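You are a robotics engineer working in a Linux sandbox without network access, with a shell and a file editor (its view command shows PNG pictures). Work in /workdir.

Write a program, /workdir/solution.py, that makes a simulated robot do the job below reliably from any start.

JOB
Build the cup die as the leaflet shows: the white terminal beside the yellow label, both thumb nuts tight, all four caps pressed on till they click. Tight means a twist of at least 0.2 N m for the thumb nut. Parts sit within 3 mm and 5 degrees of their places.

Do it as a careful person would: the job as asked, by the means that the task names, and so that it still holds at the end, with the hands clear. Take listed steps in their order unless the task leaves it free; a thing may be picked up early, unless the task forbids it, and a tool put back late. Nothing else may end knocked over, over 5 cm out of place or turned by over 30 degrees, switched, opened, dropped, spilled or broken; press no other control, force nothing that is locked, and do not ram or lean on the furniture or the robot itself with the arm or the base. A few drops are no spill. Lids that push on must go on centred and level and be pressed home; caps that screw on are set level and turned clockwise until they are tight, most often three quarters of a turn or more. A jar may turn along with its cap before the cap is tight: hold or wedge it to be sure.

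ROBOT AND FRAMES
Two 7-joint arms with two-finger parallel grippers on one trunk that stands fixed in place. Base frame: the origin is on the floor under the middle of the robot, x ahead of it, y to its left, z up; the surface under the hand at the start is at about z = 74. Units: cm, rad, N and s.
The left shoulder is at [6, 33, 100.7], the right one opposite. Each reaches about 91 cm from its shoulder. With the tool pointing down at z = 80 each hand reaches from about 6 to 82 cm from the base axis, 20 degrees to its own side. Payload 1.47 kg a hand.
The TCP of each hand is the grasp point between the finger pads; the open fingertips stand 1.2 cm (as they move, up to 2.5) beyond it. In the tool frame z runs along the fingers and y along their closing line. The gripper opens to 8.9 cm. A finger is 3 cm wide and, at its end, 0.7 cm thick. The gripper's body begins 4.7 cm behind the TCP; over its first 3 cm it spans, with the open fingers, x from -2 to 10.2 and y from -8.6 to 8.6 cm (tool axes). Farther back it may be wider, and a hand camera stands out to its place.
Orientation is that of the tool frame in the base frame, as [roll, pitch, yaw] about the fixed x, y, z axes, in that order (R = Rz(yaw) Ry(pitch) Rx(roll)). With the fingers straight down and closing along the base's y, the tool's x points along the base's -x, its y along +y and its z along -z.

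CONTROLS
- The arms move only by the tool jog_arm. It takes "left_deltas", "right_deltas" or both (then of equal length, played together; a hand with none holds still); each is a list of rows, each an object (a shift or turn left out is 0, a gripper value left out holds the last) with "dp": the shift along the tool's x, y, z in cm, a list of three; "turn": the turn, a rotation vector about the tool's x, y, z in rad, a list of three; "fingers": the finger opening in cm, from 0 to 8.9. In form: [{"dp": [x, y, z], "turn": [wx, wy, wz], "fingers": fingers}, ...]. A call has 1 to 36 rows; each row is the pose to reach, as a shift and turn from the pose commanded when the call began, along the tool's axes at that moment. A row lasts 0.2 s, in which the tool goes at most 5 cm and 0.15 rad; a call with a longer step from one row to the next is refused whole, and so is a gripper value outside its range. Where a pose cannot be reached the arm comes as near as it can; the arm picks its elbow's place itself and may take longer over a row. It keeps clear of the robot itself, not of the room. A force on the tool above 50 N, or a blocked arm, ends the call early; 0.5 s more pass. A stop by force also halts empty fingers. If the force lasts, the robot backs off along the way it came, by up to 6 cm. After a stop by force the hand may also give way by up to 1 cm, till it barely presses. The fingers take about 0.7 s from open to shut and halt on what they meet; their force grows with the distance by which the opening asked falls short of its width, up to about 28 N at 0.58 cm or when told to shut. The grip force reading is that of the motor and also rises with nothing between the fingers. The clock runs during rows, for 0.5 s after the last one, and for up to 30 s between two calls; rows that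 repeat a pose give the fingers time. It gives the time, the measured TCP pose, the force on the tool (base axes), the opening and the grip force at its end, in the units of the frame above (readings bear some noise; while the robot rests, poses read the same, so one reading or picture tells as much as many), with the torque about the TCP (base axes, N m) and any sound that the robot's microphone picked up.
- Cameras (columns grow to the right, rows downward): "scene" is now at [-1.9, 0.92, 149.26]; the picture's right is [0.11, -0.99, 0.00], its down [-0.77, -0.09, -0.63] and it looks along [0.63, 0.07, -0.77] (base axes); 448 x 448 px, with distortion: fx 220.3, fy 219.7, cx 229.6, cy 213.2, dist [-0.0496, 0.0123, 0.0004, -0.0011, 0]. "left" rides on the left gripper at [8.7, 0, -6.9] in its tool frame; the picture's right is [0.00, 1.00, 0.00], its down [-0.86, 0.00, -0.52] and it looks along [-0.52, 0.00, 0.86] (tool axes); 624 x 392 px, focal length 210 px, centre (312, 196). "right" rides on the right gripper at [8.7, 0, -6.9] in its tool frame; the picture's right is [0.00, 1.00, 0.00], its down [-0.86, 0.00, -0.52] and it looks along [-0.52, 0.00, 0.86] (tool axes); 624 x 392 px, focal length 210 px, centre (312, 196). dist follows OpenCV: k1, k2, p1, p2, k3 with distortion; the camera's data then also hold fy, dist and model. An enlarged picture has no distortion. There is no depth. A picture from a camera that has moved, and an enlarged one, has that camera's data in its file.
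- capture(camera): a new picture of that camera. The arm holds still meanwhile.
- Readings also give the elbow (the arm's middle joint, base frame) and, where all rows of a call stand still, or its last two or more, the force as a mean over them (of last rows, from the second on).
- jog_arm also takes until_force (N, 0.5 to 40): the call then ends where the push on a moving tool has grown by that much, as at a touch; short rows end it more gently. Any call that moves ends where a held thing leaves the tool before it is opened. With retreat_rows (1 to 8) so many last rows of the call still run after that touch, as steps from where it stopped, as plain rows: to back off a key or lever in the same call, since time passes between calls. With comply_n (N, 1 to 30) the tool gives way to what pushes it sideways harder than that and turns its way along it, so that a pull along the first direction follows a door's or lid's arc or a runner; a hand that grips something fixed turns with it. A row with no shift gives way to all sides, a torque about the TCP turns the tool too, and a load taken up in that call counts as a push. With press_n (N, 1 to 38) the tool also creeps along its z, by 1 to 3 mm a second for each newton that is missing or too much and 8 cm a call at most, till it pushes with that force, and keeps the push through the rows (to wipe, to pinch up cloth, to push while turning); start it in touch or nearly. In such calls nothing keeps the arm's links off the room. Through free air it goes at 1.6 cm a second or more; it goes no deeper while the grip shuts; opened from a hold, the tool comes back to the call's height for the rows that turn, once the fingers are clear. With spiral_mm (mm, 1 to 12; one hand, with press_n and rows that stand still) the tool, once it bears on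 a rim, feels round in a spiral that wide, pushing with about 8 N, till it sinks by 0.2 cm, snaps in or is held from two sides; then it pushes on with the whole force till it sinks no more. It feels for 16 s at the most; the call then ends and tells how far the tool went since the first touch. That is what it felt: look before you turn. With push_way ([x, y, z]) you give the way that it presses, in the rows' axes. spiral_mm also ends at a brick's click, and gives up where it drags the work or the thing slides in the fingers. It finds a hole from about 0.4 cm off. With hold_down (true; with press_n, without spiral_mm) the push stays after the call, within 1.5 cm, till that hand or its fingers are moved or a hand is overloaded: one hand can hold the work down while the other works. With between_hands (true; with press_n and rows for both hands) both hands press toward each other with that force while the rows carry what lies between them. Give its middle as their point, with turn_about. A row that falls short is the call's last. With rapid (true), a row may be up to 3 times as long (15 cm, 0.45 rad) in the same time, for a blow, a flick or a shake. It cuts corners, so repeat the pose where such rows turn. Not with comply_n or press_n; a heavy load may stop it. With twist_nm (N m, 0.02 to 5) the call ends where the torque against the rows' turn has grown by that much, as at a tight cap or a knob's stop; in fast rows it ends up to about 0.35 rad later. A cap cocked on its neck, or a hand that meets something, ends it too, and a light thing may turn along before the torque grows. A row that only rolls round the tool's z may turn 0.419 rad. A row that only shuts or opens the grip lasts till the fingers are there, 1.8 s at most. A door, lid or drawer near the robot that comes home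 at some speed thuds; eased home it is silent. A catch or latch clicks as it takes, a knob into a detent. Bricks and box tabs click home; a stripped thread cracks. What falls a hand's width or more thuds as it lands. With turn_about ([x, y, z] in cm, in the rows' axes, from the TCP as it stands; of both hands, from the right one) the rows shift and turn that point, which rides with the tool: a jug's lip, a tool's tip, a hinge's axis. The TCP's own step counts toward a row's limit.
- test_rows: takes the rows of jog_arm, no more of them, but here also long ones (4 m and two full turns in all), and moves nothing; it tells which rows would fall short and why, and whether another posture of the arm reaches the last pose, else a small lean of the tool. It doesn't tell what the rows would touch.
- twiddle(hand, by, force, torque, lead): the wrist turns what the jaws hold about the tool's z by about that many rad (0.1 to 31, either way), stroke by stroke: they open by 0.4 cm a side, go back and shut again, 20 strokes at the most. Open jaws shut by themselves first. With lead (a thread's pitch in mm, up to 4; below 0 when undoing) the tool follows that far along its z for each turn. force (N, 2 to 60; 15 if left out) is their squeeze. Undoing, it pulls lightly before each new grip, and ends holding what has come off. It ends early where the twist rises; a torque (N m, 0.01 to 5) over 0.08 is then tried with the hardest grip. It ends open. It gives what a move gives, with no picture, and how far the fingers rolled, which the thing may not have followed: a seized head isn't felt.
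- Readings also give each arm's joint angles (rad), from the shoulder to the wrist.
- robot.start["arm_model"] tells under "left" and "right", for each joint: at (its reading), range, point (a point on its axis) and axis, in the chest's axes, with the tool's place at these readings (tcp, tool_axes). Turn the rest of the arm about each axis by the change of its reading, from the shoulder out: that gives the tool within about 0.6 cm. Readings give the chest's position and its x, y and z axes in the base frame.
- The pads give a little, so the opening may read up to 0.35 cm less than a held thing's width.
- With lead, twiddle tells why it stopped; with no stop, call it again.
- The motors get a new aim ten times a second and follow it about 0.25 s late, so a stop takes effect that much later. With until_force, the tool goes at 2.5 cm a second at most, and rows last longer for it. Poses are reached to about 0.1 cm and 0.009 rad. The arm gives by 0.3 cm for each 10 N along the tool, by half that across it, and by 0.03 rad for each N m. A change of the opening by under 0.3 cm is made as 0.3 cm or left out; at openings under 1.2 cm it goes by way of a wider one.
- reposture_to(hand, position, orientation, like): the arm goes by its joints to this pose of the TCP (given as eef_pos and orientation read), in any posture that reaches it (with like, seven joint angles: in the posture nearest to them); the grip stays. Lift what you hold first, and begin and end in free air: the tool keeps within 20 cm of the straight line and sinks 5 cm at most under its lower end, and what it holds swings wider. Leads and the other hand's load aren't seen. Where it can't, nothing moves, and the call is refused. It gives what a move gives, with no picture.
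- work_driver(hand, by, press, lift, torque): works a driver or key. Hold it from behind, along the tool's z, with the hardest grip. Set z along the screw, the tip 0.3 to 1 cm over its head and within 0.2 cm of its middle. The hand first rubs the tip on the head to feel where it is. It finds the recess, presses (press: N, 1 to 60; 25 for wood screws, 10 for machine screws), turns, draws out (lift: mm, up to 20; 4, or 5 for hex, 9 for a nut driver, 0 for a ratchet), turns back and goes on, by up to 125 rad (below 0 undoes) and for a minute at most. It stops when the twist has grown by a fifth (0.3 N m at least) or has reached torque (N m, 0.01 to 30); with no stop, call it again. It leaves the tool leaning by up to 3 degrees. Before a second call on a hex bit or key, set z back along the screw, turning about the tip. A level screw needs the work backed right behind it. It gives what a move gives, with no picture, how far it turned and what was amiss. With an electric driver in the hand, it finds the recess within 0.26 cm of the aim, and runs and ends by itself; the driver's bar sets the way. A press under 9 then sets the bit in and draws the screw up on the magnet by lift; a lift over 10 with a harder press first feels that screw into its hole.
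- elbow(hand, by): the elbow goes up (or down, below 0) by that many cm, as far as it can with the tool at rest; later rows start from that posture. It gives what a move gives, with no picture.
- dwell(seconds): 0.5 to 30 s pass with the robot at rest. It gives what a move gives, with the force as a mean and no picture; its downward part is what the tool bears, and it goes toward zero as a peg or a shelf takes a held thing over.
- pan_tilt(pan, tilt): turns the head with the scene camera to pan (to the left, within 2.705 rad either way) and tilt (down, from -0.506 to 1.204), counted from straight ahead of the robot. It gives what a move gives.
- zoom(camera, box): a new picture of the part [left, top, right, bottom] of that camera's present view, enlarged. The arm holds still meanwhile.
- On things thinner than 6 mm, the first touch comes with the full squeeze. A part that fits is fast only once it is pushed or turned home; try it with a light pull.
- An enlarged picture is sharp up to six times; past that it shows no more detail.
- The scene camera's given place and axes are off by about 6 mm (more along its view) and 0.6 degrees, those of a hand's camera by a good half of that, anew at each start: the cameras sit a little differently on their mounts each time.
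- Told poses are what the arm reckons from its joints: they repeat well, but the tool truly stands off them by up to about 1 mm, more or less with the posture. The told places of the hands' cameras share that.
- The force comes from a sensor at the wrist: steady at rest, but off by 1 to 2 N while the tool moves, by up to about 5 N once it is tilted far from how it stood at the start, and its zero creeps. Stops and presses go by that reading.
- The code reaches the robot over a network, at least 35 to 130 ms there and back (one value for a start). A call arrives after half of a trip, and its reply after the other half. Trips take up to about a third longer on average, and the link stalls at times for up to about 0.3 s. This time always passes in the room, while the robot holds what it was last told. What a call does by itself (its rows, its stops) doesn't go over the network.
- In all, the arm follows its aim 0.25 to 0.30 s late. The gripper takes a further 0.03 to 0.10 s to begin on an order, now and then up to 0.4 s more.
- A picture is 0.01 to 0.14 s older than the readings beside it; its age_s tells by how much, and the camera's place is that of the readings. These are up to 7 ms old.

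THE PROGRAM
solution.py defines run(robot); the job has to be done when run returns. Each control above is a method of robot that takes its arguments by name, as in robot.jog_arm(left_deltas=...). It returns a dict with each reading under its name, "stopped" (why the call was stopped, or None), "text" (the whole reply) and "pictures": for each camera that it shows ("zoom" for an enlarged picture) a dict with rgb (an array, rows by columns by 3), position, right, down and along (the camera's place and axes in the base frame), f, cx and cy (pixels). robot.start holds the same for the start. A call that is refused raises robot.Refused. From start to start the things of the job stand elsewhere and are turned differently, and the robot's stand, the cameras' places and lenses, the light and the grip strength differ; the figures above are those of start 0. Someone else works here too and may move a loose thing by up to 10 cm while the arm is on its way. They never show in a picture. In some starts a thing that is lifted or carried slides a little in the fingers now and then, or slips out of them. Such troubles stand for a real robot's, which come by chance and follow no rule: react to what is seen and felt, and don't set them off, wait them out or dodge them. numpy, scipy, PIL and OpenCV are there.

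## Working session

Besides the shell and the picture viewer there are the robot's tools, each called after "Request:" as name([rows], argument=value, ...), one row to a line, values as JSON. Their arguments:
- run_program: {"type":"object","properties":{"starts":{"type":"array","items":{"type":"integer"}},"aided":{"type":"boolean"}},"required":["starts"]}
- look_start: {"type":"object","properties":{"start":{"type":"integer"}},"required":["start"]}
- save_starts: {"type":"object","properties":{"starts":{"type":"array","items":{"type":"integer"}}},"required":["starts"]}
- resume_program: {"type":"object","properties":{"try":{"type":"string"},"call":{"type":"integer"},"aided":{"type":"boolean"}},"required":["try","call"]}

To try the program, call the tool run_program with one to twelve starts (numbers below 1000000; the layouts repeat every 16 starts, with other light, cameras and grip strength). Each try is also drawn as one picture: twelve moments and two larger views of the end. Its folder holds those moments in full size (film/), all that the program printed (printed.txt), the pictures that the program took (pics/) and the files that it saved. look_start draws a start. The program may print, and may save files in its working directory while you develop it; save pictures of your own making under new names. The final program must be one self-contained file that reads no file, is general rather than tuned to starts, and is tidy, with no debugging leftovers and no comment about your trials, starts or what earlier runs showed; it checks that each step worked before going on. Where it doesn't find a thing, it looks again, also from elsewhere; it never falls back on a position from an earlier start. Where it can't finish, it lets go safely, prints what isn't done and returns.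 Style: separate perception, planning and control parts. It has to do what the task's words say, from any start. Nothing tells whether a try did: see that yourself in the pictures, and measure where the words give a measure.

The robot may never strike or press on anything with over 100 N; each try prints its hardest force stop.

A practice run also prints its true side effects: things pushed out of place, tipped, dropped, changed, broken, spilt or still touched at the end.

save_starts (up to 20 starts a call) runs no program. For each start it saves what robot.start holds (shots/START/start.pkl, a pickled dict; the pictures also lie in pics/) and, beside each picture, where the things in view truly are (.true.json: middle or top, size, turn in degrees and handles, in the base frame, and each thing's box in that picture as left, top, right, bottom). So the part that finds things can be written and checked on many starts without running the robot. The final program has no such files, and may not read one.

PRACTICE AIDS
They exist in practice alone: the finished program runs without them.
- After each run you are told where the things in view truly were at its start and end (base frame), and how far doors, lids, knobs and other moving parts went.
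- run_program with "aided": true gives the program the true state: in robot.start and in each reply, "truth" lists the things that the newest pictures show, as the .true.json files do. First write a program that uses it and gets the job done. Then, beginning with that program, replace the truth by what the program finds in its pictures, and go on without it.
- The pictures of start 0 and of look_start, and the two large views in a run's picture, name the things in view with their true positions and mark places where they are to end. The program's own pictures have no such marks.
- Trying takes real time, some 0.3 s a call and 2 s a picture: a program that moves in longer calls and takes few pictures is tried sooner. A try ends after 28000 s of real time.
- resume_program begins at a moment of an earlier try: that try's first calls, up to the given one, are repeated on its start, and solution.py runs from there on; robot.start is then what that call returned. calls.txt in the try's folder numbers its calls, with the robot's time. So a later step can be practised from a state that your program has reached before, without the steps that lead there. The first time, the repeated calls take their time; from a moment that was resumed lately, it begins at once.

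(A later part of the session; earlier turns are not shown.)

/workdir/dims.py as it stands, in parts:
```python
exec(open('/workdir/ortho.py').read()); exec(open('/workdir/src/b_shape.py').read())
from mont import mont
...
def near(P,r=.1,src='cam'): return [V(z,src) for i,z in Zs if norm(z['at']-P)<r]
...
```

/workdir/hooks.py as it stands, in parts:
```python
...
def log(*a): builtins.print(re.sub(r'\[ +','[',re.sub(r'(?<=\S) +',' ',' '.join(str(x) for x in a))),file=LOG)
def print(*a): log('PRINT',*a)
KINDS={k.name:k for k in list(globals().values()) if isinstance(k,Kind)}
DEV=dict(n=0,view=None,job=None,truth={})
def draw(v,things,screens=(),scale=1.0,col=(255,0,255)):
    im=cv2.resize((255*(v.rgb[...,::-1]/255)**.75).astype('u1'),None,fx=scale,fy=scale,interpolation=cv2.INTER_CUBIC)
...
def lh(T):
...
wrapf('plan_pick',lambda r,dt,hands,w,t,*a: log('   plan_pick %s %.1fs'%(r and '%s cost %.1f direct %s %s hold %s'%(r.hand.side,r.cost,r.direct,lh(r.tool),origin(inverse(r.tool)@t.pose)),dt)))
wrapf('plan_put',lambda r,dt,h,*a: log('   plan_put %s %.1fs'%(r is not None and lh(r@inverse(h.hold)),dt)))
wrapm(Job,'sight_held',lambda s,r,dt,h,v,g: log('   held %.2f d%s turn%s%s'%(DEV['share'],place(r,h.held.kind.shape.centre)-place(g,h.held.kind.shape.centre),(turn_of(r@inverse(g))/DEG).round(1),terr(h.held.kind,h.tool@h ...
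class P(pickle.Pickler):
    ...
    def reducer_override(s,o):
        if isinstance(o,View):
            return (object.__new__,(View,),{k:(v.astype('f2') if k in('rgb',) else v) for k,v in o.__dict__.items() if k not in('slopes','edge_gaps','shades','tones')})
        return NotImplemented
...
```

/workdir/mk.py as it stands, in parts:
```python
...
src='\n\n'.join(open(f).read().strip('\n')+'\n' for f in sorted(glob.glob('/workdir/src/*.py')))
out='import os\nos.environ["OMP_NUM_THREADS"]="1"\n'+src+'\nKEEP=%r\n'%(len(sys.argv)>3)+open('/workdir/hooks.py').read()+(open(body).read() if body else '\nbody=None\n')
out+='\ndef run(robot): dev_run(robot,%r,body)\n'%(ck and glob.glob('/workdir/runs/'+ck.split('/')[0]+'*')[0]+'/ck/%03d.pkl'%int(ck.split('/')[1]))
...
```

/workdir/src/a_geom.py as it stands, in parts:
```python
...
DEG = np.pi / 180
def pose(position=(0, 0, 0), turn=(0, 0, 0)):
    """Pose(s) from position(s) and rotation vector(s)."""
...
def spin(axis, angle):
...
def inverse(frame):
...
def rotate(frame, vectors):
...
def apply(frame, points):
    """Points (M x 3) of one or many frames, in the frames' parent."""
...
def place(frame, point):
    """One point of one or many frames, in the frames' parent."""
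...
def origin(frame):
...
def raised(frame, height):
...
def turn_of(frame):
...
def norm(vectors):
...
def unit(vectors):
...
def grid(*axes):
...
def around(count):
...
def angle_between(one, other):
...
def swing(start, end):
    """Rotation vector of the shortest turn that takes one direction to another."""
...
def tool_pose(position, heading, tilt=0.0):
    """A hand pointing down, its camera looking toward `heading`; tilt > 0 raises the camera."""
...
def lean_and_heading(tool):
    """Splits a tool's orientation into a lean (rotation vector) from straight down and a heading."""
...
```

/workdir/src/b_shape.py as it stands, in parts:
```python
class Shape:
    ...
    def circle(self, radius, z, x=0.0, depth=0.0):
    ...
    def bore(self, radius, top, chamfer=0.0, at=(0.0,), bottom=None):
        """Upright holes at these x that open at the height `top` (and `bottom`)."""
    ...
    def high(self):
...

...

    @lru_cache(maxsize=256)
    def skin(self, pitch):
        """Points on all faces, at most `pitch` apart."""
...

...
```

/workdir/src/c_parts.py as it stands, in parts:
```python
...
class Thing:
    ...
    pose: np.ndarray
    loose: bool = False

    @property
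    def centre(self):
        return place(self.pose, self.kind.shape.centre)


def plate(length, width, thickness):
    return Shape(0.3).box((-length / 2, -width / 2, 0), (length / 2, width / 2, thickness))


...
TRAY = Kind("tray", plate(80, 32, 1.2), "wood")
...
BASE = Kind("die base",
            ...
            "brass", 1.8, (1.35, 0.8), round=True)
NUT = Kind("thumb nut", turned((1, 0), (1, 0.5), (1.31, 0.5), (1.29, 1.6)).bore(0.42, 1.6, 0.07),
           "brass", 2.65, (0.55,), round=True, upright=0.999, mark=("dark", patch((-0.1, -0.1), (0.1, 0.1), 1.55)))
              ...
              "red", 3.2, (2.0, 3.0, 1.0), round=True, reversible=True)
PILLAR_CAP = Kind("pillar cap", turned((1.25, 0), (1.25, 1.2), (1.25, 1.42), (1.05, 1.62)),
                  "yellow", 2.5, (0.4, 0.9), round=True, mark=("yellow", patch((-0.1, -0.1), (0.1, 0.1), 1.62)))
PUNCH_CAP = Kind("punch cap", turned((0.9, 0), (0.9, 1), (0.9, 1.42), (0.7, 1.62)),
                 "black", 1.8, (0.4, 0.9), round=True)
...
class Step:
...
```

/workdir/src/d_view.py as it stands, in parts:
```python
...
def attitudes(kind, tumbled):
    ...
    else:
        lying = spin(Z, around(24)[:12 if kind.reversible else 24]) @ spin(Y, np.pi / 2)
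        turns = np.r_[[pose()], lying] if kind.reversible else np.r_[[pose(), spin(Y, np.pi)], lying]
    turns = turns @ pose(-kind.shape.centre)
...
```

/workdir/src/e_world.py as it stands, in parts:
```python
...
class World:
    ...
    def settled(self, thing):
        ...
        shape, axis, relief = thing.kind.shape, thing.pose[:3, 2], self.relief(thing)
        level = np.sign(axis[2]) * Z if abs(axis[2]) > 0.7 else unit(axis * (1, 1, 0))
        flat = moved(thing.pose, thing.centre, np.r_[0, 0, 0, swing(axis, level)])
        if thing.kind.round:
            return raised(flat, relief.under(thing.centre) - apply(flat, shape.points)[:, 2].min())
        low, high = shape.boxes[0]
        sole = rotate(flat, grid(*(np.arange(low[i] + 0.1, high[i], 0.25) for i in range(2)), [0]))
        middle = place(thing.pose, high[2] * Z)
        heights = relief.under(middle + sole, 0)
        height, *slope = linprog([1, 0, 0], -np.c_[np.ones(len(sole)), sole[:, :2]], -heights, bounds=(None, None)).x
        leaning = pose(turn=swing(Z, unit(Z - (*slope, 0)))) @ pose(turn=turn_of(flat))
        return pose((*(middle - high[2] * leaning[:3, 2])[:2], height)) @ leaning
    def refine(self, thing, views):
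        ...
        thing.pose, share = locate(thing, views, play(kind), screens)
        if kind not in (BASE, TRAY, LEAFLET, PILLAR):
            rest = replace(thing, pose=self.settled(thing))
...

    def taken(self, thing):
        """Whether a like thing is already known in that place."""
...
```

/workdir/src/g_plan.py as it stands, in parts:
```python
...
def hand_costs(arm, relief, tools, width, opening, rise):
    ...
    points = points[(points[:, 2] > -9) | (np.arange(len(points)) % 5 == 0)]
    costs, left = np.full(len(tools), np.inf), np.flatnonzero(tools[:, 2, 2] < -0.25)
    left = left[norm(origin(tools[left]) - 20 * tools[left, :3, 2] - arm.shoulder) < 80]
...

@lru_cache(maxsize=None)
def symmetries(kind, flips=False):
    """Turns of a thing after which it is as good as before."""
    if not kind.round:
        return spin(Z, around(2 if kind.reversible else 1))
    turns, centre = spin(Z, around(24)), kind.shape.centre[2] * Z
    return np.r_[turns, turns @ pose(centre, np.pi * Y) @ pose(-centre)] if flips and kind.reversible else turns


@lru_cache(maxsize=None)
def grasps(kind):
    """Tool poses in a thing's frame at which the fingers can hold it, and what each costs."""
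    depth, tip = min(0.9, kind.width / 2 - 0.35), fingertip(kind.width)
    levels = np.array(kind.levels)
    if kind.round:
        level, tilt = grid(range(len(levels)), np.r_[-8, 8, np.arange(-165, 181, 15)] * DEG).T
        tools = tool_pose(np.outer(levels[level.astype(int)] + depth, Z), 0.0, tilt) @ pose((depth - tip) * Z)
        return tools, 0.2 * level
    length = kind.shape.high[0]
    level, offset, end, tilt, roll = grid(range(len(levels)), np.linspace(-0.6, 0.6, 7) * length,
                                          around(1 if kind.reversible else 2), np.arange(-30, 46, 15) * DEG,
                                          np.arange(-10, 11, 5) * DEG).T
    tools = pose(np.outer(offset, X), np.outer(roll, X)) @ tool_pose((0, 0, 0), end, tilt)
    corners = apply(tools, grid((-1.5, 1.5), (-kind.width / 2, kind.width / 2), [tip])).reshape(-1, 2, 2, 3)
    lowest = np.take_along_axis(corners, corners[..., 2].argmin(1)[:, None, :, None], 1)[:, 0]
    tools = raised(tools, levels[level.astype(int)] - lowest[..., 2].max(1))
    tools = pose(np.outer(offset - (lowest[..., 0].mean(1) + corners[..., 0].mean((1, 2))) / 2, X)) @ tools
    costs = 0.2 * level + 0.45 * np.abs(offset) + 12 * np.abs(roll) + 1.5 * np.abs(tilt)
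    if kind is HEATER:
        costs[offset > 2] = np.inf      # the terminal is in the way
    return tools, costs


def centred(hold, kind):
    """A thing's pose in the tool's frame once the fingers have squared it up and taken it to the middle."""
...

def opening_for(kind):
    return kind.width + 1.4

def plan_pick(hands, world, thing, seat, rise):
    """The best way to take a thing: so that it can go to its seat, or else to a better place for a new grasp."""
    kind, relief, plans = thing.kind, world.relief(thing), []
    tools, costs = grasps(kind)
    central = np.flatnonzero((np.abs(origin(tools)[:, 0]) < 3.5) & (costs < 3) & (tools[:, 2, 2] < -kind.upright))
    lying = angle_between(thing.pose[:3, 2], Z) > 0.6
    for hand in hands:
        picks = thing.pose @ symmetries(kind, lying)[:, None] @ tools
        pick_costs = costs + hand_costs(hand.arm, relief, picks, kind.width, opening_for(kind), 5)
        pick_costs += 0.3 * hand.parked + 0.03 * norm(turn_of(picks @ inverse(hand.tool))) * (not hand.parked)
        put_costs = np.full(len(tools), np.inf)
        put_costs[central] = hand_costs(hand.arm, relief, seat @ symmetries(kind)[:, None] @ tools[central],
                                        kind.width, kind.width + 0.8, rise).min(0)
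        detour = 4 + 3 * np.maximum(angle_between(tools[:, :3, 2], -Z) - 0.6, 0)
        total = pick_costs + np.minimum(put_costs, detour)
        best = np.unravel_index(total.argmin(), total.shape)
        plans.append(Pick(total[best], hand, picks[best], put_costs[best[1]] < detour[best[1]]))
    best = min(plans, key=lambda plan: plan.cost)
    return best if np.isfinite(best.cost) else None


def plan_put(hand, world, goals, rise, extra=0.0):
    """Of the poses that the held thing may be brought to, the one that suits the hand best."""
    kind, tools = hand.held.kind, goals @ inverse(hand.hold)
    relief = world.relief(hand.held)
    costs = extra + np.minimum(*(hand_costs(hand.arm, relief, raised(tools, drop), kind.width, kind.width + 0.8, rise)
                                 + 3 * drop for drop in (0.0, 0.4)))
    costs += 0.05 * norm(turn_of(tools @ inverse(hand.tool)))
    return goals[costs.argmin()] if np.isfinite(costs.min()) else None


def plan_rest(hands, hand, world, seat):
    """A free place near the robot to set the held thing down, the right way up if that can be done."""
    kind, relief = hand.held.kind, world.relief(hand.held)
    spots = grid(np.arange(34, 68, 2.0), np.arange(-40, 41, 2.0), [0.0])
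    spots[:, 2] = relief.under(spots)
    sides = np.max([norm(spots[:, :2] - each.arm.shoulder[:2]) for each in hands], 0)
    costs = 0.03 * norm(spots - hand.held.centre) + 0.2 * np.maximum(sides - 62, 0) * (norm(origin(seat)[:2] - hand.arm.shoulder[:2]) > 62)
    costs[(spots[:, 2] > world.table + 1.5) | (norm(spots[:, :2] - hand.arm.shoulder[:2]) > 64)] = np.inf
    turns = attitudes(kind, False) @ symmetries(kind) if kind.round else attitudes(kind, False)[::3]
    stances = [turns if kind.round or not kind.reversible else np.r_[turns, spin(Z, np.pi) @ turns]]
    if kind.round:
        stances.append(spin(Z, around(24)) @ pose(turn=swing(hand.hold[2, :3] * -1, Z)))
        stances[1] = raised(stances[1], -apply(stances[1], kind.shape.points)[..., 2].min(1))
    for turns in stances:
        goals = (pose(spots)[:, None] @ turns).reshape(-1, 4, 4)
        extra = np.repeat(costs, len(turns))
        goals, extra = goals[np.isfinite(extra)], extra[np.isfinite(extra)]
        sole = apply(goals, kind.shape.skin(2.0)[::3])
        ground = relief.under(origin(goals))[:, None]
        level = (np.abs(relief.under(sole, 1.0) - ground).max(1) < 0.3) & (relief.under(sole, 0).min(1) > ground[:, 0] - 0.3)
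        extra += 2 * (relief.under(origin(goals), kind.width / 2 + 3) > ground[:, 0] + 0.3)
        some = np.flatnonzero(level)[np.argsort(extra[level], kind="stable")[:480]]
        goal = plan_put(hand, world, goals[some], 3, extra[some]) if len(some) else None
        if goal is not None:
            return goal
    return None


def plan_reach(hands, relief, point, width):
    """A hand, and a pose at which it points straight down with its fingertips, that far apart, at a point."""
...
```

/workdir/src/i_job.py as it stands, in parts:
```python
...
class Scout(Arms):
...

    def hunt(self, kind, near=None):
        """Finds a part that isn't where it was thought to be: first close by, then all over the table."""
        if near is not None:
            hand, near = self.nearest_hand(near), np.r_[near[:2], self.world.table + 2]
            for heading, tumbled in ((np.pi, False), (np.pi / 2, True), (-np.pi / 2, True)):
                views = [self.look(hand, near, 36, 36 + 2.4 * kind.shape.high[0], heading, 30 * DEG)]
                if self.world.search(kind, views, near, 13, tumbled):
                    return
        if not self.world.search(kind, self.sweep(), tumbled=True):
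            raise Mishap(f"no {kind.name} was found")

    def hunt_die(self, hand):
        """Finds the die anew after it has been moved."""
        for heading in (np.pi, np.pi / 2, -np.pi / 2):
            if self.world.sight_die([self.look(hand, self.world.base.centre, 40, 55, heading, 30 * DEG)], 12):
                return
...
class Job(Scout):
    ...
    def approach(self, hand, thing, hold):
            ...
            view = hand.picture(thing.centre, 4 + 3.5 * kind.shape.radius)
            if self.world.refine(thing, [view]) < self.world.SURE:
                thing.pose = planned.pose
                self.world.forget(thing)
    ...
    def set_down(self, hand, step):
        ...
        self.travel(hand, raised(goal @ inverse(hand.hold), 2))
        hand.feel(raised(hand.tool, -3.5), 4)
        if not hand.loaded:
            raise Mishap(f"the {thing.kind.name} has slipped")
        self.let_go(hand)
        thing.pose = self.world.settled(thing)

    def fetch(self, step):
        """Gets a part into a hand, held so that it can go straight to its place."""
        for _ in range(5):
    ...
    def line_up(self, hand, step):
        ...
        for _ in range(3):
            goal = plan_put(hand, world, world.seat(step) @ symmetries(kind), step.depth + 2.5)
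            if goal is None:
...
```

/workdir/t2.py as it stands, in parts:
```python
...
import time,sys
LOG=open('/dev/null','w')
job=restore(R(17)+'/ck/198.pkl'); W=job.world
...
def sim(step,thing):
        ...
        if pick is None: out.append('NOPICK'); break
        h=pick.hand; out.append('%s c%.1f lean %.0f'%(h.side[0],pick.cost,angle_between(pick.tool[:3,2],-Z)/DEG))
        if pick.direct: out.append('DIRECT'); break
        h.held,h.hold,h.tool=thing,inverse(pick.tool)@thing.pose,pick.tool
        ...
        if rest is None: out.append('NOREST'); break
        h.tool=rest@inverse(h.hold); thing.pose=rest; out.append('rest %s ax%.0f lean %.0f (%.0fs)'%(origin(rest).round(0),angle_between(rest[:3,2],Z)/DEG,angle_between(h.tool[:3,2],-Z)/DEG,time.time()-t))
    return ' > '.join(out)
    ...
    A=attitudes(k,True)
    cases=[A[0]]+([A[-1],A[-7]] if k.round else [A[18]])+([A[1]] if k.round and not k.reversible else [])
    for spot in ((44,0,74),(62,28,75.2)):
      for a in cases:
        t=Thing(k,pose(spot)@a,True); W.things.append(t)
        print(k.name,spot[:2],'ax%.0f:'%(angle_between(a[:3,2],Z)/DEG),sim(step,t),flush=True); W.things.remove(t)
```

```bash
cd /workdir; python - <<'E'
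p='src/b_shape.py'; s=open(p).read()
s=s.replace('''    @lru_cache(maxsize=256)
    def skin''','''    def radii(self, heights):
        """The radius of a turned body at these heights."""
        return np.max([np.interp(heights, (z0, z1), (r0, r1), 0, 0) for _, z0, r0, z1, r1 in self.drums], 0)

    @cached_property
    def lying(self):
        """The angle from upright at which a turned body lies on its side."""
        angles = np.arange(78, 103) * DEG
        return angles[rotate(spin(Y, angles), self.points - self.centre)[..., 2].min(1).argmax()]

    @lru_cache(maxsize=256)
    def skin''')
open(p,'w').write(s)

p='src/c_parts.py'; s=open(p).read()
s=s.replace('''    loose: bool = False

    @property
    def centre(self):
        return place(self.pose, self.kind.shape.centre)
''','''    loose: bool = False
    stray: bool = False             # found away from its place, so that it may be the wrong way up

    @property
    def centre(self):
        return place(self.pose, self.kind.shape.centre)

    def flipped(self):
        return replace(self, pose=self.pose @ pose(2 * self.kind.shape.centre[2] * Z, np.pi * Y))
''')
s=s.replace("(1.29, 1.6)).bore(0.42, 1.6, 0.07),","(1.29, 1.6)).bore(0.42, 1.6, 0.07, bottom=0),")
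s=s.replace("(1.25, 1.42), (1.05, 1.62)),","(1.25, 1.42), (1.05, 1.62)).circle(0.84, 0),")
s=s.replace("(0.9, 1.42), (0.7, 1.62)),","(0.9, 1.42), (0.7, 1.62)).circle(0.44, 0),")
open(p,'w').write(s)

p='src/d_view.py'; s=open(p).read()
s=s.replace("@ spin(Y, np.pi / 2)\n        turns = np.r_","@ spin(Y, kind.shape.lying)\n        turns = np.r_")
open(p,'w').write(s)

p='src/e_world.py'; s=open(p).read()
a=s.index('        level = np.sign(axis[2])'); b=s.index('        low, high = shape.boxes[0]')
s=s[:a]+'''        if thing.kind.round:
            angle = np.arccos(np.sign(axis[2])) if abs(axis[2]) > 0.7 else shape.lying
            level = np.cos(angle) * Z + np.sin(angle) * unit(axis * (1, 1, 0))
            points = apply(thing.pose, shape.points)
            flat = moved(thing.pose, points[points[:, 2].argmin()], np.r_[0, 0, 0, swing(axis, level)])
            return raised(flat, relief.under(thing.centre, 0) - apply(flat, shape.points)[:, 2].min())
        flat = pose(turn=swing(axis, Z)) @ thing.pose
'''+s[b:]
s=s.replace('''    def taken(self, thing):''','''    def flip(self, thing, view, merit):
        """Turns a stray round part end for end if that agrees better with a close view; gives whether it did."""
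        other = thing.flipped()
        if thing.kind.round and not thing.kind.reversible and thing.stray:
            self.things.remove(thing)
            if self.refine(other, [view]) > merit + 0.03:
                thing.pose = other.pose
            self.things.append(thing)
        thing.stray = False
        return thing.pose is other.pose

    def taken(self, thing):''')
s=s.replace("if kind not in (BASE, TRAY, LEAFLET, PILLAR):","if kind.levels and not (kind is PILLAR and thing.pose[2, 2] > 0.7):")
open(p,'w').write(s)

p='src/g_plan.py'; s=open(p).read()
a=s.index('@lru_cache(maxsize=None)\ndef symmetries'); b=s.index('@lru_cache(maxsize=None)\ndef grasps')
s=s[:a]+'''def symmetries(kind):
    """Turns of a thing after which it is as good as before."""
    return spin(Z, around(24 if kind.round else 2 if kind.reversible else 1))


'''+s[b:]
s=s.replace("np.r_[-8, 8, np.arange(-165, 181, 15)] * DEG).T","np.array([-30, -15, -8, 0, 8, 15, 30]) * DEG).T")
s=s.replace('''def centred(hold, kind):''','''@lru_cache(maxsize=None)
def turning_grasps(kind):
    """Grasps from any side of a round thing, each costed with the best way to set it down from there."""
    length, tip = kind.shape.high[2], fingertip(kind.width)
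    along, depth, tilt = grid(np.linspace(-0.5, length + 0.5, 10), (0.2, 0.45, 0.7, 1.1), around(36)).T
    tools = tool_pose(np.outer(along, Z), 0.0, tilt) @ pose(np.outer(depth - tip, Z))
    heights = np.arange(0.05, length, 0.1)
    across, _, down = np.moveaxis(apply(inverse(tools), np.outer(heights, Z)), -1, 0)
    inside = np.minimum(1.6 - np.abs(across), tip - down)       # how far the thing's axis lies within the pads
    excess = 2 * kind.shape.radii(heights) - kind.width
    bearing = 0.1 * np.sum((inside > 0.25) & (np.abs(excess) < 0.1), 1)
    usable = (bearing > 0.45) & ~np.any((inside > -0.6) & (excess > 0.1), 1) & (down.min(1) > -3.5)
    costs = 1 / bearing[usable] + 0.1 * np.abs(along[usable] - length / 2)
    return tools[usable], costs + releases(kind, inverse(tools[usable]))[1].min(0)


def releases(kind, holds):
    """Attitudes in which a held round thing can be let go on level ground, for all tilts of the hand, and their
    costs. Let go near enough to upright, it rights itself; on its side it needs one more grasp."""
    shape, tilts = kind.shape, np.arange(-85, 86, 5) * DEG
    tools = tool_pose((0, 0, 0), 0.0, tilts)
    frames = tools[:, None] @ holds
    lowest = np.array([apply(each, shape.points[::3])[..., 2].min(-1) for each in frames])
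    room = apply(tools, probes(kind.width + 0.8))[..., 2].min(1)[:, None] - lowest
    angle = np.arccos(np.clip(np.abs(frames[..., 2, 2]) if kind.reversible else frames[..., 2, 2], -1, 1))
    tipping, askew = np.arctan2(shape.drums[0][2], shape.centre[2]), np.abs(angle - np.pi / 2)
    costs = np.select([angle < 0.55 * tipping, askew < 0.5], [2 * angle / tipping, 10 + 2 * askew], 20 - angle)
    costs += np.abs(tilts)[:, None] + 2 * np.maximum(0.8 - room, 0) + np.where(room > 0.2, 0, np.inf)
    frames[..., :3, 3] -= place(frames, shape.centre) * (1, 1, 0) + lowest[..., None] * Z
    return frames, costs


def centred(hold, kind):''')
a=s.index('def plan_pick'); b=s.index('def plan_put')
s=s[:a]+'''def plan_pick(hands, world, thing, seat, rise):
    """The best way to take a thing: so that it can go to its seat, or else to a better place for a new grasp."""
    kind, relief, plans = thing.kind, world.relief(thing), []
    tumbled = kind.round and thing.pose[2, 2] < 0.7
    tools, costs = turning_grasps(kind) if tumbled else grasps(kind)
    picks = thing.pose @ symmetries(kind)[:, None] @ tools
    likely = (np.abs(picks[..., 2, 1]) < 0.3) & (picks[..., 2, 2] < -0.6) & np.isfinite(costs)
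    central = (np.abs(origin(tools)[:, 0]) < 3.5) & (costs < 3) & (tools[:, 2, 2] < -kind.upright) & (not tumbled)
    for hand in hands:
        pick_costs = np.full(likely.shape, np.inf)
        pick_costs[likely] = hand_costs(hand.arm, relief, picks[likely], kind.width, opening_for(kind), 5)
        pick_costs += costs + (0.3 if hand.parked else 0.03 * norm(turn_of(picks @ inverse(hand.tool))))
        put_costs = np.full(len(tools), np.inf)
        put_costs[central] = hand_costs(hand.arm, relief, seat @ symmetries(kind)[:, None] @ tools[central],
                                        kind.width, kind.width + 0.8, rise).min(0)
        total = pick_costs + np.minimum(put_costs, DETOUR)
        best = np.unravel_index(total.argmin(), total.shape)
        plans.append(Pick(total[best], hand, picks[best], put_costs[best[1]] < DETOUR))
    best = min(plans, key=lambda plan: plan.cost)
    return best if np.isfinite(best.cost) else None


'''+s[b:]
s=s.replace('''def opening_for(kind):''','''DETOUR = 4     # what it costs to set a thing down and take it again


def opening_for(kind):''')
a=s.index('def plan_rest'); b=s.index('def plan_reach')
s=s[:a]+'''def plan_rest(hands, hand, world, seat):
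    """A free place near the robot to set the held thing down, the right way up if that can be done."""
    kind, relief = hand.held.kind, world.relief(hand.held)
    spots = grid(np.arange(34, 70, 2.0), np.arange(-40, 41, 2.0), [0.0])
    spots[:, 2] = relief.under(spots)
    spots = spots[(spots[:, 2] < world.table + 1.5) & (norm((spots - hand.arm.shoulder)[:, :2]) < 64)]
    inserter = min((each.arm.shoulder for each in hands), key=lambda shoulder: norm(shoulder - origin(seat)))
    reach = (spots - inserter) * (1, 1, 0)
    costs = 0.03 * norm(spots - hand.held.centre) + 0.2 * np.maximum(np.abs(norm(reach) - 50) - 10, 0)
    costs += sum(relief.under(spots, kind.width / 2 + margin) > spots[:, 2] + 0.3 for margin in (2, 3, 5))
    stances, stance_costs = releases(kind, hand.hold[None]) if kind.round else (pose()[None, None], np.zeros((1, 1)))
    options = []
    for index in np.argsort(stance_costs[:, 0]):
        least = stance_costs[index, 0]
        if not np.isfinite(least) or any(cost < least + 1 for cost, _ in options):
            break
        goals = pose(spots)[:, None] @ spin(Z, around(24)) @ stances[index, 0]
        sole = apply(goals, kind.shape.skin(1.5)[::3])
        ground = spots[:, 2, None, None]
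        level = np.all((relief.under(sole, 1.0) < ground + 0.3) & (relief.under(sole, 0) > ground - 0.3), -1)
        lengthwise = np.abs(np.sum(goals[..., :3, 2] * unit(reach)[:, None], -1)) * (least > 10)
        extra = (least + costs[:, None] + 2 * lengthwise)[level]
        some = np.argsort(extra, kind="stable")[:1000]
        options.append(best_put(hand, world, goals[level][some], 3, extra[some]))
    return min(options, key=lambda option: option[0], default=(0, None))[1]


'''+s[b:]
a=s.index('def plan_put'); b=s.index('def plan_rest')
s=s[:a]+'''def plan_put(hand, world, goals, rise, extra=0.0):
    """Of the poses that the held thing may be brought to, the one that suits the hand best, and its cost."""
    kind, tools = hand.held.kind, goals @ inverse(hand.hold)
    relief = world.relief(hand.held)
    costs = np.minimum(*(hand_costs(hand.arm, relief, raised(tools, drop), kind.width, kind.width + 0.8, rise)
                         + 3 * drop for drop in (0.0, 0.4)))
    costs += extra + 0.05 * norm(turn_of(tools @ inverse(hand.tool)))
    return (goals[costs.argmin()], costs.min()) if np.isfinite(costs).any() else (None, np.inf)


'''+s[b:]
s=s.replace("any(cost < least + 1 for cost, _ in options)","any(cost < least + 2 for _, cost in options)").replace("options.append(best_put(","options.append(plan_put(").replace("key=lambda option: option[0], default=(0, None))[1]","key=lambda option: option[1], default=[None])[0]")
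s=s.replace("np.flatnonzero(tools[:, 2, 2] < -0.25)","np.flatnonzero(tools[:, 2, 2] < -0.05)")
open(p,'w').write(s)

p='src/i_job.py'; s=open(p).read()
s=s.replace("goal = plan_put(hand, world, world.seat(step)","goal, _ = plan_put(hand, world, world.seat(step)")
s=s.replace('''        thing.pose = self.world.settled(thing)
''','''        thing.pose = self.world.settled(thing)
        if thing.kind.reversible and thing.pose[2, 2] < -0.7:
            thing.pose = thing.flipped().pose
''')
s=s.replace('''            if self.world.refine(thing, [view]) < self.world.SURE:
''','''            merit = self.world.refine(thing, [view])
            if self.world.flip(thing, view, merit):
                return False
            if merit < self.world.SURE:
''')
a=s.index('    def hunt(self'); b=s.index('    def hunt_die')
s=s[:a]+'''    def hunt(self, kind, near=None):
        """Finds a part that isn't where it was thought to be: first close by, then all over the table."""
        thing = None
        for heading in (np.pi, np.pi / 2, -np.pi / 2) if near is not None else ():
            point = np.r_[near[:2], self.world.table + 2]
            view = self.look(self.nearest_hand(point), point, 36, 36 + 2.4 * kind.shape.high[0], heading, 30 * DEG)
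            thing = self.world.search(kind, [view], point, 13, tumbled=True)
            if thing:
                break
        thing = thing or self.world.search(kind, self.sweep(), tumbled=True)
        if thing is None:
            raise Mishap(f"no {kind.name} was found")
        thing.stray = True

'''+s[b:]
open(p,'w').write(s)
p='hooks.py'; s=open(p).read()
s=s.replace("log('   plan_put %s %.1fs'%(r is not None and lh(r@inverse(h.hold)),dt))","log('   plan_put %s c%.1f %.1fs'%(r[0] is not None and lh(r[0]@inverse(h.hold)),r[1],dt))")
open(p,'w').write(s)
p='t2.py'; s=open(p).read()
s=s.replace("LOG=open('/dev/null','w')","import off; off.LOG=open('/dev/null','w')")
s=s.replace("thing.pose=rest; out.append('rest %s ax%.0f lean %.0f (%.0fs)'%(origin(rest).round(0),angle_between(rest[:3,2],Z)/DEG,angle_between(h.tool[:3,2],-Z)/DEG,time.time()-t))",
"thing.pose=rest; out.append('%s ax%.0f t%.0f h%.0f %.0fs'%(origin(rest)[:2].astype(int),angle_between(rest[:3,2],Z)/DEG,np.arcsin(h.tool[2,0])/DEG,lean_and_heading(h.tool)[1]/DEG,time.time()-t)); thing.pose=W.settled(thing)\n        if thing.kind.reversible and thing.pose[2,2]<-.7: thing.pose=thing.flipped().pose")
s=s.replace("'%s c%.1f lean %.0f'","'%s c%.0f l%.0f'").replace("'DIRECT'","'OK'")
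s=s.replace("cases=[A[0]]+([A[-1],A[-7]] if k.round else [A[18]])","if not k.round: continue\n    cases=[A[-1],A[-7]]").replace("((44,0,74),(62,28,75.2))","((44,0,74),(62,28,75.2))[int(os.environ.get('S',0)):][:1]").replace("print(k.name,spot[:2],","print(k.name[:9],")
open(p,'w').write(s)
E
(S=1 timeout 560 python t2.py > /tmp/b.txt 2>&1 &) ; timeout 560 python t2.py 2>&1 | cut -c1-200
```

```text
ejector p ax90: l c16 l10 > [37  0] ax100 t-0 h-135 2s > l c8 l10 > [ 37 -11] ax20 t60 h120 3s > l c0 l0 > OK
ejector p ax90: NOPICK
ejector p ax180: l c19 l40 > [38  0] ax115 t25 h45 2s > l c8 l10 > [ 37 -11] ax20 t60 h120 3s > l c0 l0 > OK
thumb nut ax91: l c17 l15 > [37  0] ax90 t-0 h135 2s > l c7 l1 > [37 -9] ax25 t65 h135 1s > l c1 l0 > OK
thumb nut ax91: l c9 l15 > [37 -9] ax25 t65 h135 1s > l c1 l0 > OK
thumb nut ax180: l c26 l0 > [38  0] ax180 t-0 h120 2s > l c24 l0 > [38  0] ax180 t-0 h135 2s > l c23 l0 > [38  0] ax180 t-0 h135 2s > l c23 l0 > [38  0] ax180 t-0 h135 2s > l c23 l0 > [38  0] ax180 t-
cup punch ax96: l c10 l22 > [ 37 -11] ax10 t70 h120 3s > l c0 l0 > OK
cup punch ax96: l c7 l22 > [ 37 -11] ax10 t70 h120 3s > l c0 l0 > OK
cup punch ax180: l c17 l40 > [40  2] ax105 t35 h45 7s > l c7 l26 > [ 37 -11] ax0 t70 h120 5s > l c0 l0 > OK
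draw ring ax90: l c7 l0 > [ 38 -12] ax140 t50 h120 5s > l c1 l0 > OK
draw ring ax90: l c7 l18 > [ 38 -10] ax140 t40 h135 3s > l c1 l0 > OK
guide pil ax90: r c15 l0 > [43  3] ax95 t5 h-135 2s > l c6 l10 > [40 -1] ax0 t80 h-105 1s > l c0 l0 > OK
guide pil ax90: l c8 l10 > [40 -7] ax0 t80 h-120 1s > l c0 l0 > OK
guide pil ax180: l c16 l0 > [36 -5] ax115 t65 h-135 2s > l c7 l10 > [40 -5] ax0 t80 h-120 1s > l c0 l0 > OK
rubber sp ax90: r c7 l20 > [37  7] ax5 t65 h-120 5s > l c1 l0 > OK
rubber sp ax90: l c7 l18 > [ 38 -12] ax170 t70 h120 3s > l c1 l0 > OK
pillar ca ax90: r c16 l0 > [37  0] ax90 t-0 h-45 2s > l c7 l0 > [ 37 -11] ax30 t60 h120 3s > l c2 l0 > OK
pillar ca ax90: l c10 l15 > [ 37 -11] ax30 t60 h120 3s > l c2 l0 > OK
pillar ca ax180: l c20 l30 > [37  0] ax115 t35 h-135 1s > l c8 l0 > [ 37 -11] ax30 t60 h120 3s > l c2 l0 > OK
punch cap ax90: r c17 l0 > [38  0] ax90 t-0 h-135 2s > l c8 l0 > [37 -9] ax25 t65 h135 1s > l c1 l0 > OK
punch cap ax90: NOPICK
punch cap ax180: l c21 l50 > [36  2] ax115 t-15 h-135 1s > l c8 l0 > [37 -9] ax25 t65 h135 1s > l c1 l0 > OK
```

```bash
cd /workdir; sleep 20; cut -c1-200 /tmp/b.txt
```

```text
ejector p ax90: l c15 l0 > [62 33] ax90 t-0 h90 2s > l c8 l0 > [64 40] ax20 t70 h90 1s > l c0 l0 > OK
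ejector p ax90: l c15 l0 > [62 33] ax90 t-0 h90 2s > l c8 l0 > [64 40] ax20 t70 h90 1s > l c0 l0 > OK
ejector p ax180: l c19 l50 > [59 31] ax115 t-15 h90 2s > l c8 l10 > [61 32] ax20 t60 h180 2s > l c0 l0 > OK
thumb nut ax91: l c9 l15 > [61 32] ax25 t65 h180 1s > l c1 l0 > OK
thumb nut ax91: l c9 l15 > [61 32] ax25 t65 h180 1s > l c1 l0 > OK
thumb nut ax180: l c24 l0 > [60 30] ax180 t-0 h165 2s > l c24 l0 > [60 30] ax180 t-0 h165 2s > l c24 l0 > [60 30] ax180 t-0 h165 2s > l c24 l0 > [60 30] ax180 t-0 h165 2s > l c24 l0 > [60 30] ax180 t-
cup punch ax96: l c9 l22 > [61 32] ax10 t70 h180 2s > l c0 l0 > OK
cup punch ax96: r c13 l39 > [37  8] ax10 t-50 h-75 1s > l c0 l0 > OK
cup punch ax180: l c17 l40 > [66 35] ax90 t50 h90 3s > l c8 l6 > [64 40] ax10 t80 h90 1s > l c0 l0 > OK
draw ring ax90: l c7 l10 > [60 32] ax40 t-40 h-150 2s > l c1 l0 > OK
draw ring ax90: l c7 l0 > [61 32] ax40 t50 h180 4s > l c1 l0 > OK
guide pil ax90: l c10 l10 > [66 37] ax0 t80 h90 1s > l c0 l0 > OK
guide pil ax90: l c9 l10 > [66 37] ax0 t80 h90 1s > l c0 l0 > OK
guide pil ax180: l c16 l0 > [65 36] ax115 t65 h90 2s > l c7 l20 > [66 31] ax0 t-70 h-30 1s > l c0 l0 > OK
rubber sp ax90: l c7 l25 > [62 31] ax0 t70 h180 5s > l c1 l0 > OK
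rubber sp ax90: l c6 l20 > [61 32] ax5 t65 h180 5s > l c1 l0 > OK
pillar ca ax90: l c9 l15 > [61 32] ax30 t60 h180 2s > l c2 l0 > OK
pillar ca ax90: l c9 l0 > [61 32] ax30 t60 h180 2s > l c2 l0 > OK
pillar ca ax180: l c19 l30 > [64 32] ax115 t35 h90 1s > l c8 l0 > [63 32] ax30 t60 h180 2s > l c2 l0 > OK
punch cap ax90: l c11 l0 > [61 32] ax25 t65 h180 1s > l c1 l0 > OK
punch cap ax90: l c10 l0 > [66 38] ax25 t65 h90 1s > l c1 l0 > OK
punch cap ax180: l c20 l50 > [59 31] ax115 t-15 h90 1s > l c8 l0 > [61 32] ax25 t65 h180 1s > l c1 l0 > OK
```

```bash
cd /workdir; python - <<'E'
p='src/g_plan.py'; s=open(p).read()
s=s.replace('''    costs += np.abs(tilts)[:, None] + 2 * np.maximum(0.8 - room, 0) + np.where(room > 0.2, 0, np.inf)
    frames[..., :3, 3] -= place(frames, shape.centre) * (1, 1, 0) + lowest[..., None] * Z
''','''    drop = np.maximum(0.25 - room, 0)
    costs += np.abs(tilts)[:, None] + 2 * np.maximum(0.8 - room, 0) + np.where(drop < 0.7, 4 * drop, np.inf)
    frames[..., :3, 3] -= place(frames, shape.centre) * (1, 1, 0) + (lowest - drop)[..., None] * Z
''')
open(p,'w').write(s)
p='src/i_job.py'; s=open(p).read()
s=s.replace('''        hand.feel(raised(hand.tool, -3.5), 4)
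''','''        room = headroom(self.world.relief(thing), hand.tool[None], probes(hand.width), 0.25)[0]
        hand.feel(raised(hand.tool, -min(room - 0.15, 3.5)), 4)
''')
open(p,'w').write(s)
p='hooks.py'; s=open(p).read()
s=s.replace("{k:(v.astype('f2') if k in('rgb',) else v) for k,v in o.__dict__.items()","{k:((v[:2,:2] if any(o is h.first_view for h in DEV['job'].hands) else v).astype('f2') if k in('rgb',) else v) for k,v in o.__dict__.items()")
open(p,'w').write(s)
E
S=1 timeout 560 python t2.py "thumb nut" "rubber spring" 2>&1 | cut -c1-200; df -h /workdir | tail -1; du -sh runs; python mk.py - - keep
```

```text
thumb nut ax91: l c9 l15 > [61 32] ax25 t65 h180 1s > l c1 l0 > OK
thumb nut ax91: l c9 l15 > [61 32] ax25 t65 h180 1s > l c1 l0 > OK
thumb nut ax180: l c21 l0 > [66 38] ax115 t65 h90 1s > l c8 l1 > [63 38] ax25 t65 h180 1s > l c1 l0 > OK
rubber sp ax90: l c7 l25 > [62 31] ax0 t70 h180 5s > l c1 l0 > OK
rubber sp ax90: l c6 l20 > [61 32] ax5 t65 h180 5s > l c1 l0 > OK
/dev/vda        252G  2.9G   79G   4% /
1.5G	runs
```

Request:
run_program(starts=[1,3,6,13], aided=true)

```text
start 1: the program ran to its end; ended at 1670 s after 770 calls; force stops 0; side effects: none; picture: runs/020_start1/film.png
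truly, at the start (base frame, cm): insulating plate middle [52.2, 28.0, 75.6], turned 101.0 degrees; heater plate middle [66.6, 34.8, 75.8], turned 90.0 degrees; cavity block middle [78.1, 26.0, 76.3], turned -93.0 degrees; punch plate middle [79.5, -4.9, 75.8], turned -91.0 degrees; ejector plug middle [45.8, -11.2, 75.0], turned 148.0 degrees; cup punch middle [67.1, 16.6, 78.7], turned 25.0 degrees; draw ring middle [70.5, -6.5, 75.7], turned -90.0 degrees; guide pillar middle [78.5, -24.5, 80.7], turned -90.0 degrees; rubber spring middle [71.0, -23.5, 77.5], turned -90.0 degrees; ejector plug middle [54.5, -27.0, 76.2], turned -90.0 degrees; cup punch middle [46.1, -17.6, 77.5], turned 130.0 degrees; draw ring middle [70.5, -14.7, 75.7], turned -90.0 degrees; guide pillar middle [78.5, -31.5, 80.7], turned -90.0 degrees; rubber spring middle [73.5, -40.1, 77.5], turned 128.0 degrees; thumb nut middle [54.5, -32.5, 76.0], turned 90.0 degrees; punch cap middle [62.5, -21.5, 76.0], turned 90.0 degrees
truly, at the end (base frame, cm): insulating plate middle [58.5, -2.0, 77.2], turned 90.0 degrees; heater plate middle [57.9, -1.9, 78.2], turned -90.0 degrees; cavity block middle [58.5, -1.9, 79.9], turned -90.0 degrees; punch plate middle [62.9, -5.0, 82.9], turned -125.0 degrees; ejector plug middle [58.4, -4.8, 78.6], turned 164.0 degrees; cup punch middle [58.5, 1.0, 83.1], turned -40.0 degrees; draw ring middle [58.5, 1.0, 81.5], turned -75.0 degrees; guide pillar middle [58.5, 10.5, 82.3], turned -74.0 degrees; rubber spring middle [58.6, 10.5, 82.1], turned -45.0 degrees; ejector plug middle [58.5, 0.9, 78.6], turned -91.0 degrees; cup punch middle [58.4, -4.8, 83.1], turned 116.0 degrees; draw ring middle [58.4, -4.7, 81.5], turned -46.0 degrees; guide pillar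 middle [58.5, -14.5, 82.3], turned -75.0 degrees; rubber spring middle [58.5, -14.5, 82.1], turned -171.0 degrees; thumb nut middle [58.5, 5.9, 81.8], turned 105.0 degrees; punch cap middle [62.5, -21.5, 76.0], turned 90.0 degrees
EXC SystemExit()
done 15 real 2388 cavity block@207: the die wasn't found again; punch plate@432: the right hand was stopped on its way; punch plate@465: no punch plate was found; punch plate@526: no punch plate was found; punch plate@621: no punch plate was found; punch plate@716: no punch plate was found; punch plate@743: no punch plate was found; punch plate@770: no punch plate was found

start 3: the program ran to its end; ended at 1408 s after 547 calls; force stops 0; side effects: none; picture: runs/020_start3/film.png
truly, at the start (base frame, cm): insulating plate middle [46.1, 24.2, 75.6], turned 67.0 degrees; heater plate middle [62.6, 35.5, 75.8], turned -97.0 degrees; cavity block middle [72.9, 23.4, 76.3], turned 81.0 degrees; punch plate middle [74.5, -2.0, 75.8], turned -90.0 degrees; ejector plug middle [49.5, -21.5, 76.2], turned -90.0 degrees; cup punch middle [65.5, 9.0, 78.7], turned -90.0 degrees; draw ring middle [65.5, -6.5, 75.7], turned -90.0 degrees; guide pillar middle [73.5, -24.5, 80.7], turned -90.0 degrees; rubber spring middle [66.0, -23.5, 77.5], turned -90.0 degrees; ejector plug middle [49.5, -27.0, 76.2], turned -90.0 degrees; cup punch middle [41.5, 2.0, 77.5], turned 175.0 degrees; draw ring middle [35.6, -6.6, 74.5], turned -164.0 degrees; guide pillar middle [73.5, -31.5, 80.7], turned -90.0 degrees; rubber spring middle [81.6, -35.5, 75.5], turned 94.0 degrees; thumb nut middle [49.5, -32.5, 76.0], turned 90.0 degrees; punch cap middle [55.1, -20.1, 76.0], turned 63.0 degrees
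truly, at the end (base frame, cm): insulating plate middle [53.6, -1.9, 77.2], turned 90.0 degrees; heater plate middle [53.0, -1.9, 78.2], turned -90.0 degrees; cavity block middle [53.6, -1.9, 79.9], turned 90.0 degrees; punch plate middle [53.6, -2.0, 85.0], turned -90.0 degrees; ejector plug middle [53.6, 1.0, 78.6], turned -91.0 degrees; cup punch middle [53.7, -4.8, 83.1], turned -150.0 degrees; draw ring middle [53.7, 1.0, 81.5], turned -75.0 degrees; rubber spring middle [53.6, 10.4, 82.1], turned -47.0 degrees; ejector plug middle [53.6, -4.8, 78.6], turned -31.0 degrees; cup punch middle [53.7, 1.0, 83.1], turned -155.0 degrees; draw ring middle [53.7, -4.8, 81.5], turned -148.0 degrees; guide pillar middle [53.6, -14.4, 82.3], turned -62.0 degrees; rubber spring middle [53.6, -14.4, 82.1], turned -5.0 degrees; thumb nut middle [53.6, 5.9, 81.8], turned 117.0 degrees; punch cap middle [53.7, 1.0, 86.5], turned 79.0 degrees; pillar cap middle [53.6, 10.4, 87.4], turned 75.0 degrees
done 20 real 2516 left thumb nut@192: the right hand was stopped on its way

start 6: the program ran to its end; ended at 594 s after 223 calls; force stops 0; side effects: none; picture: runs/020_start6/film.png
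truly, at the start (base frame, cm): insulating plate middle [43.8, 36.1, 75.3], turned -117.0 degrees; heater plate middle [59.4, 31.0, 75.8], turned -90.0 degrees; cavity block middle [75.2, 38.5, 76.3], turned -162.0 degrees; punch plate middle [74.5, 3.0, 75.8], turned -90.0 degrees; ejector plug middle [42.7, 2.8, 75.0], turned 161.0 degrees; cup punch middle [63.7, 16.0, 78.7], turned -67.0 degrees; draw ring middle [30.6, 10.5, 74.5], turned -77.0 degrees; guide pillar middle [73.5, -19.5, 80.7], turned -90.0 degrees; rubber spring middle [66.0, -18.5, 77.5], turned -90.0 degrees; ejector plug middle [49.5, -22.0, 76.2], turned -90.0 degrees; cup punch middle [65.5, 6.5, 78.7], turned -90.0 degrees; draw ring middle [65.5, -9.7, 75.7], turned -90.0 degrees; guide pillar middle [73.5, -26.5, 80.7], turned -90.0 degrees; rubber spring middle [77.5, -31.7, 77.5], turned 95.0 degrees; thumb nut middle [49.5, -27.5, 76.0], turned 90.0 degrees; punch cap middle [57.5, -16.5, 76.0], turned 90.0 degrees
truly, at the end (base frame, cm): insulating plate middle [53.5, 3.0, 77.2], turned -90.0 degrees; heater plate middle [57.5, 19.2, 77.3], turned -72.0 degrees; cavity block middle [75.2, 38.5, 76.3], turned -162.0 degrees; punch plate middle [74.5, 3.0, 75.8], turned -90.0 degrees; ejector plug middle [42.7, 2.8, 75.0], turned 161.0 degrees; cup punch middle [63.8, 16.1, 78.7], turned -66.0 degrees; draw ring middle [30.6, 10.5, 74.5], turned -77.0 degrees; guide pillar middle [73.5, -19.5, 80.7], turned -90.0 degrees; rubber spring middle [66.0, -18.5, 77.5], turned -90.0 degrees; ejector plug middle [49.5, -22.0, 76.2], turned -90.0 degrees; cup punch middle [65.5, 6.5, 78.7], turned -90.0 degrees; draw ring middle [65.5, -9.7, 75.7], turned -90.0 degrees; guide pillar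 middle [73.5, -26.5, 80.7], turned -90.0 degrees; rubber spring middle [77.5, -31.7, 77.5], turned 95.0 degrees; thumb nut middle [49.5, -27.5, 76.0], turned 90.0 degrees; punch cap middle [57.5, -16.5, 76.0], turned 90.0 degrees
EXC SystemExit()
done 1 real 580 heater plate@74: the left hand was stopped on its way; heater plate@97: no good hold on the heater plate; heater plate@118: no good hold on the heater plate; heater plate@139: no good hold on the heater plate; heater plate@160: no good hold on the heater plate; heater plate@181: no good hold on the heater plate; heater plate@202: no good hold on the heater plate; heater plate@223: no good hold on

start 13: the program ran to its end; ended at 400 s after 185 calls; force stops 0; side effects: none; picture: runs/020_start13/film.png
truly, at the start (base frame, cm): insulating plate middle [45.0, 20.2, 75.4], turned 103.0 degrees; heater plate middle [59.4, 16.0, 75.8], turned -90.0 degrees; cavity block middle [78.3, 15.2, 76.3], turned 167.0 degrees; punch plate middle [74.5, -12.0, 75.8], turned -90.0 degrees; ejector plug middle [49.5, -31.5, 76.2], turned -90.0 degrees; cup punch middle [65.5, -1.0, 78.7], turned -90.0 degrees; draw ring middle [65.5, -16.5, 75.7], turned -90.0 degrees; guide pillar middle [73.5, -34.5, 80.7], turned -90.0 degrees; rubber spring middle [66.0, -33.5, 77.5], turned -90.0 degrees; ejector plug middle [49.5, -37.0, 76.2], turned -90.0 degrees; cup punch middle [39.5, -11.1, 77.5], turned 163.0 degrees; draw ring middle [65.5, -24.7, 75.7], turned -90.0 degrees; guide pillar middle [73.5, -41.5, 80.7], turned -90.0 degrees; rubber spring middle [74.0, -49.0, 77.5], turned 7.0 degrees; thumb nut middle [49.5, -42.5, 76.0], turned 90.0 degrees; punch cap middle [57.5, -31.5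, 76.0], turned 90.0 degrees
truly, at the end (base frame, cm): insulating plate middle [53.5, -11.9, 77.2], turned 90.0 degrees; heater plate middle [52.9, -12.0, 78.2], turned -90.0 degrees; cavity block middle [78.4, 15.2, 76.3], turned 167.0 degrees; punch plate middle [74.5, -12.0, 75.8], turned -90.0 degrees; ejector plug middle [58.6, -38.4, 76.1], turned 123.0 degrees; cup punch middle [65.5, -1.0, 78.7], turned -90.0 degrees; draw ring middle [65.5, -16.5, 75.7], turned -90.0 degrees; guide pillar middle [73.5, -34.5, 80.7], turned -90.0 degrees; rubber spring middle [66.0, -33.5, 77.5], turned -90.0 degrees; ejector plug middle [53.4, -9.1, 78.6], turned -92.0 degrees; cup punch middle [39.5, -11.1, 77.5], turned 163.0 degrees; draw ring middle [65.5, -24.7, 75.7], turned -90.0 degrees; guide pillar middle [73.5, -41.5, 80.7], turned -90.0 degrees; rubber spring middle [74.0, -49.0, 77.5], turned 7.0 degrees; thumb nut middle [49.5, -42.5, 76.0], turned 90.0 degrees; punch cap middle [57.5, -31.5, 76.0], turned 90.0 degrees
EXC SystemExit()
done 3 real 608 right ejector plug@146: the right hand was stopped on its way; right ejector plug@179: the ejector plug is out of reach; right ejector plug@180: the ejector plug is out of reach; right ejector plug@181: the ejector plug is out of reach; right ejector plug@182: the ejector plug is out of reach; right ejector plug@183: the ejector plug is out of reach; right ejector plug@184: the ejector plug is out
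```

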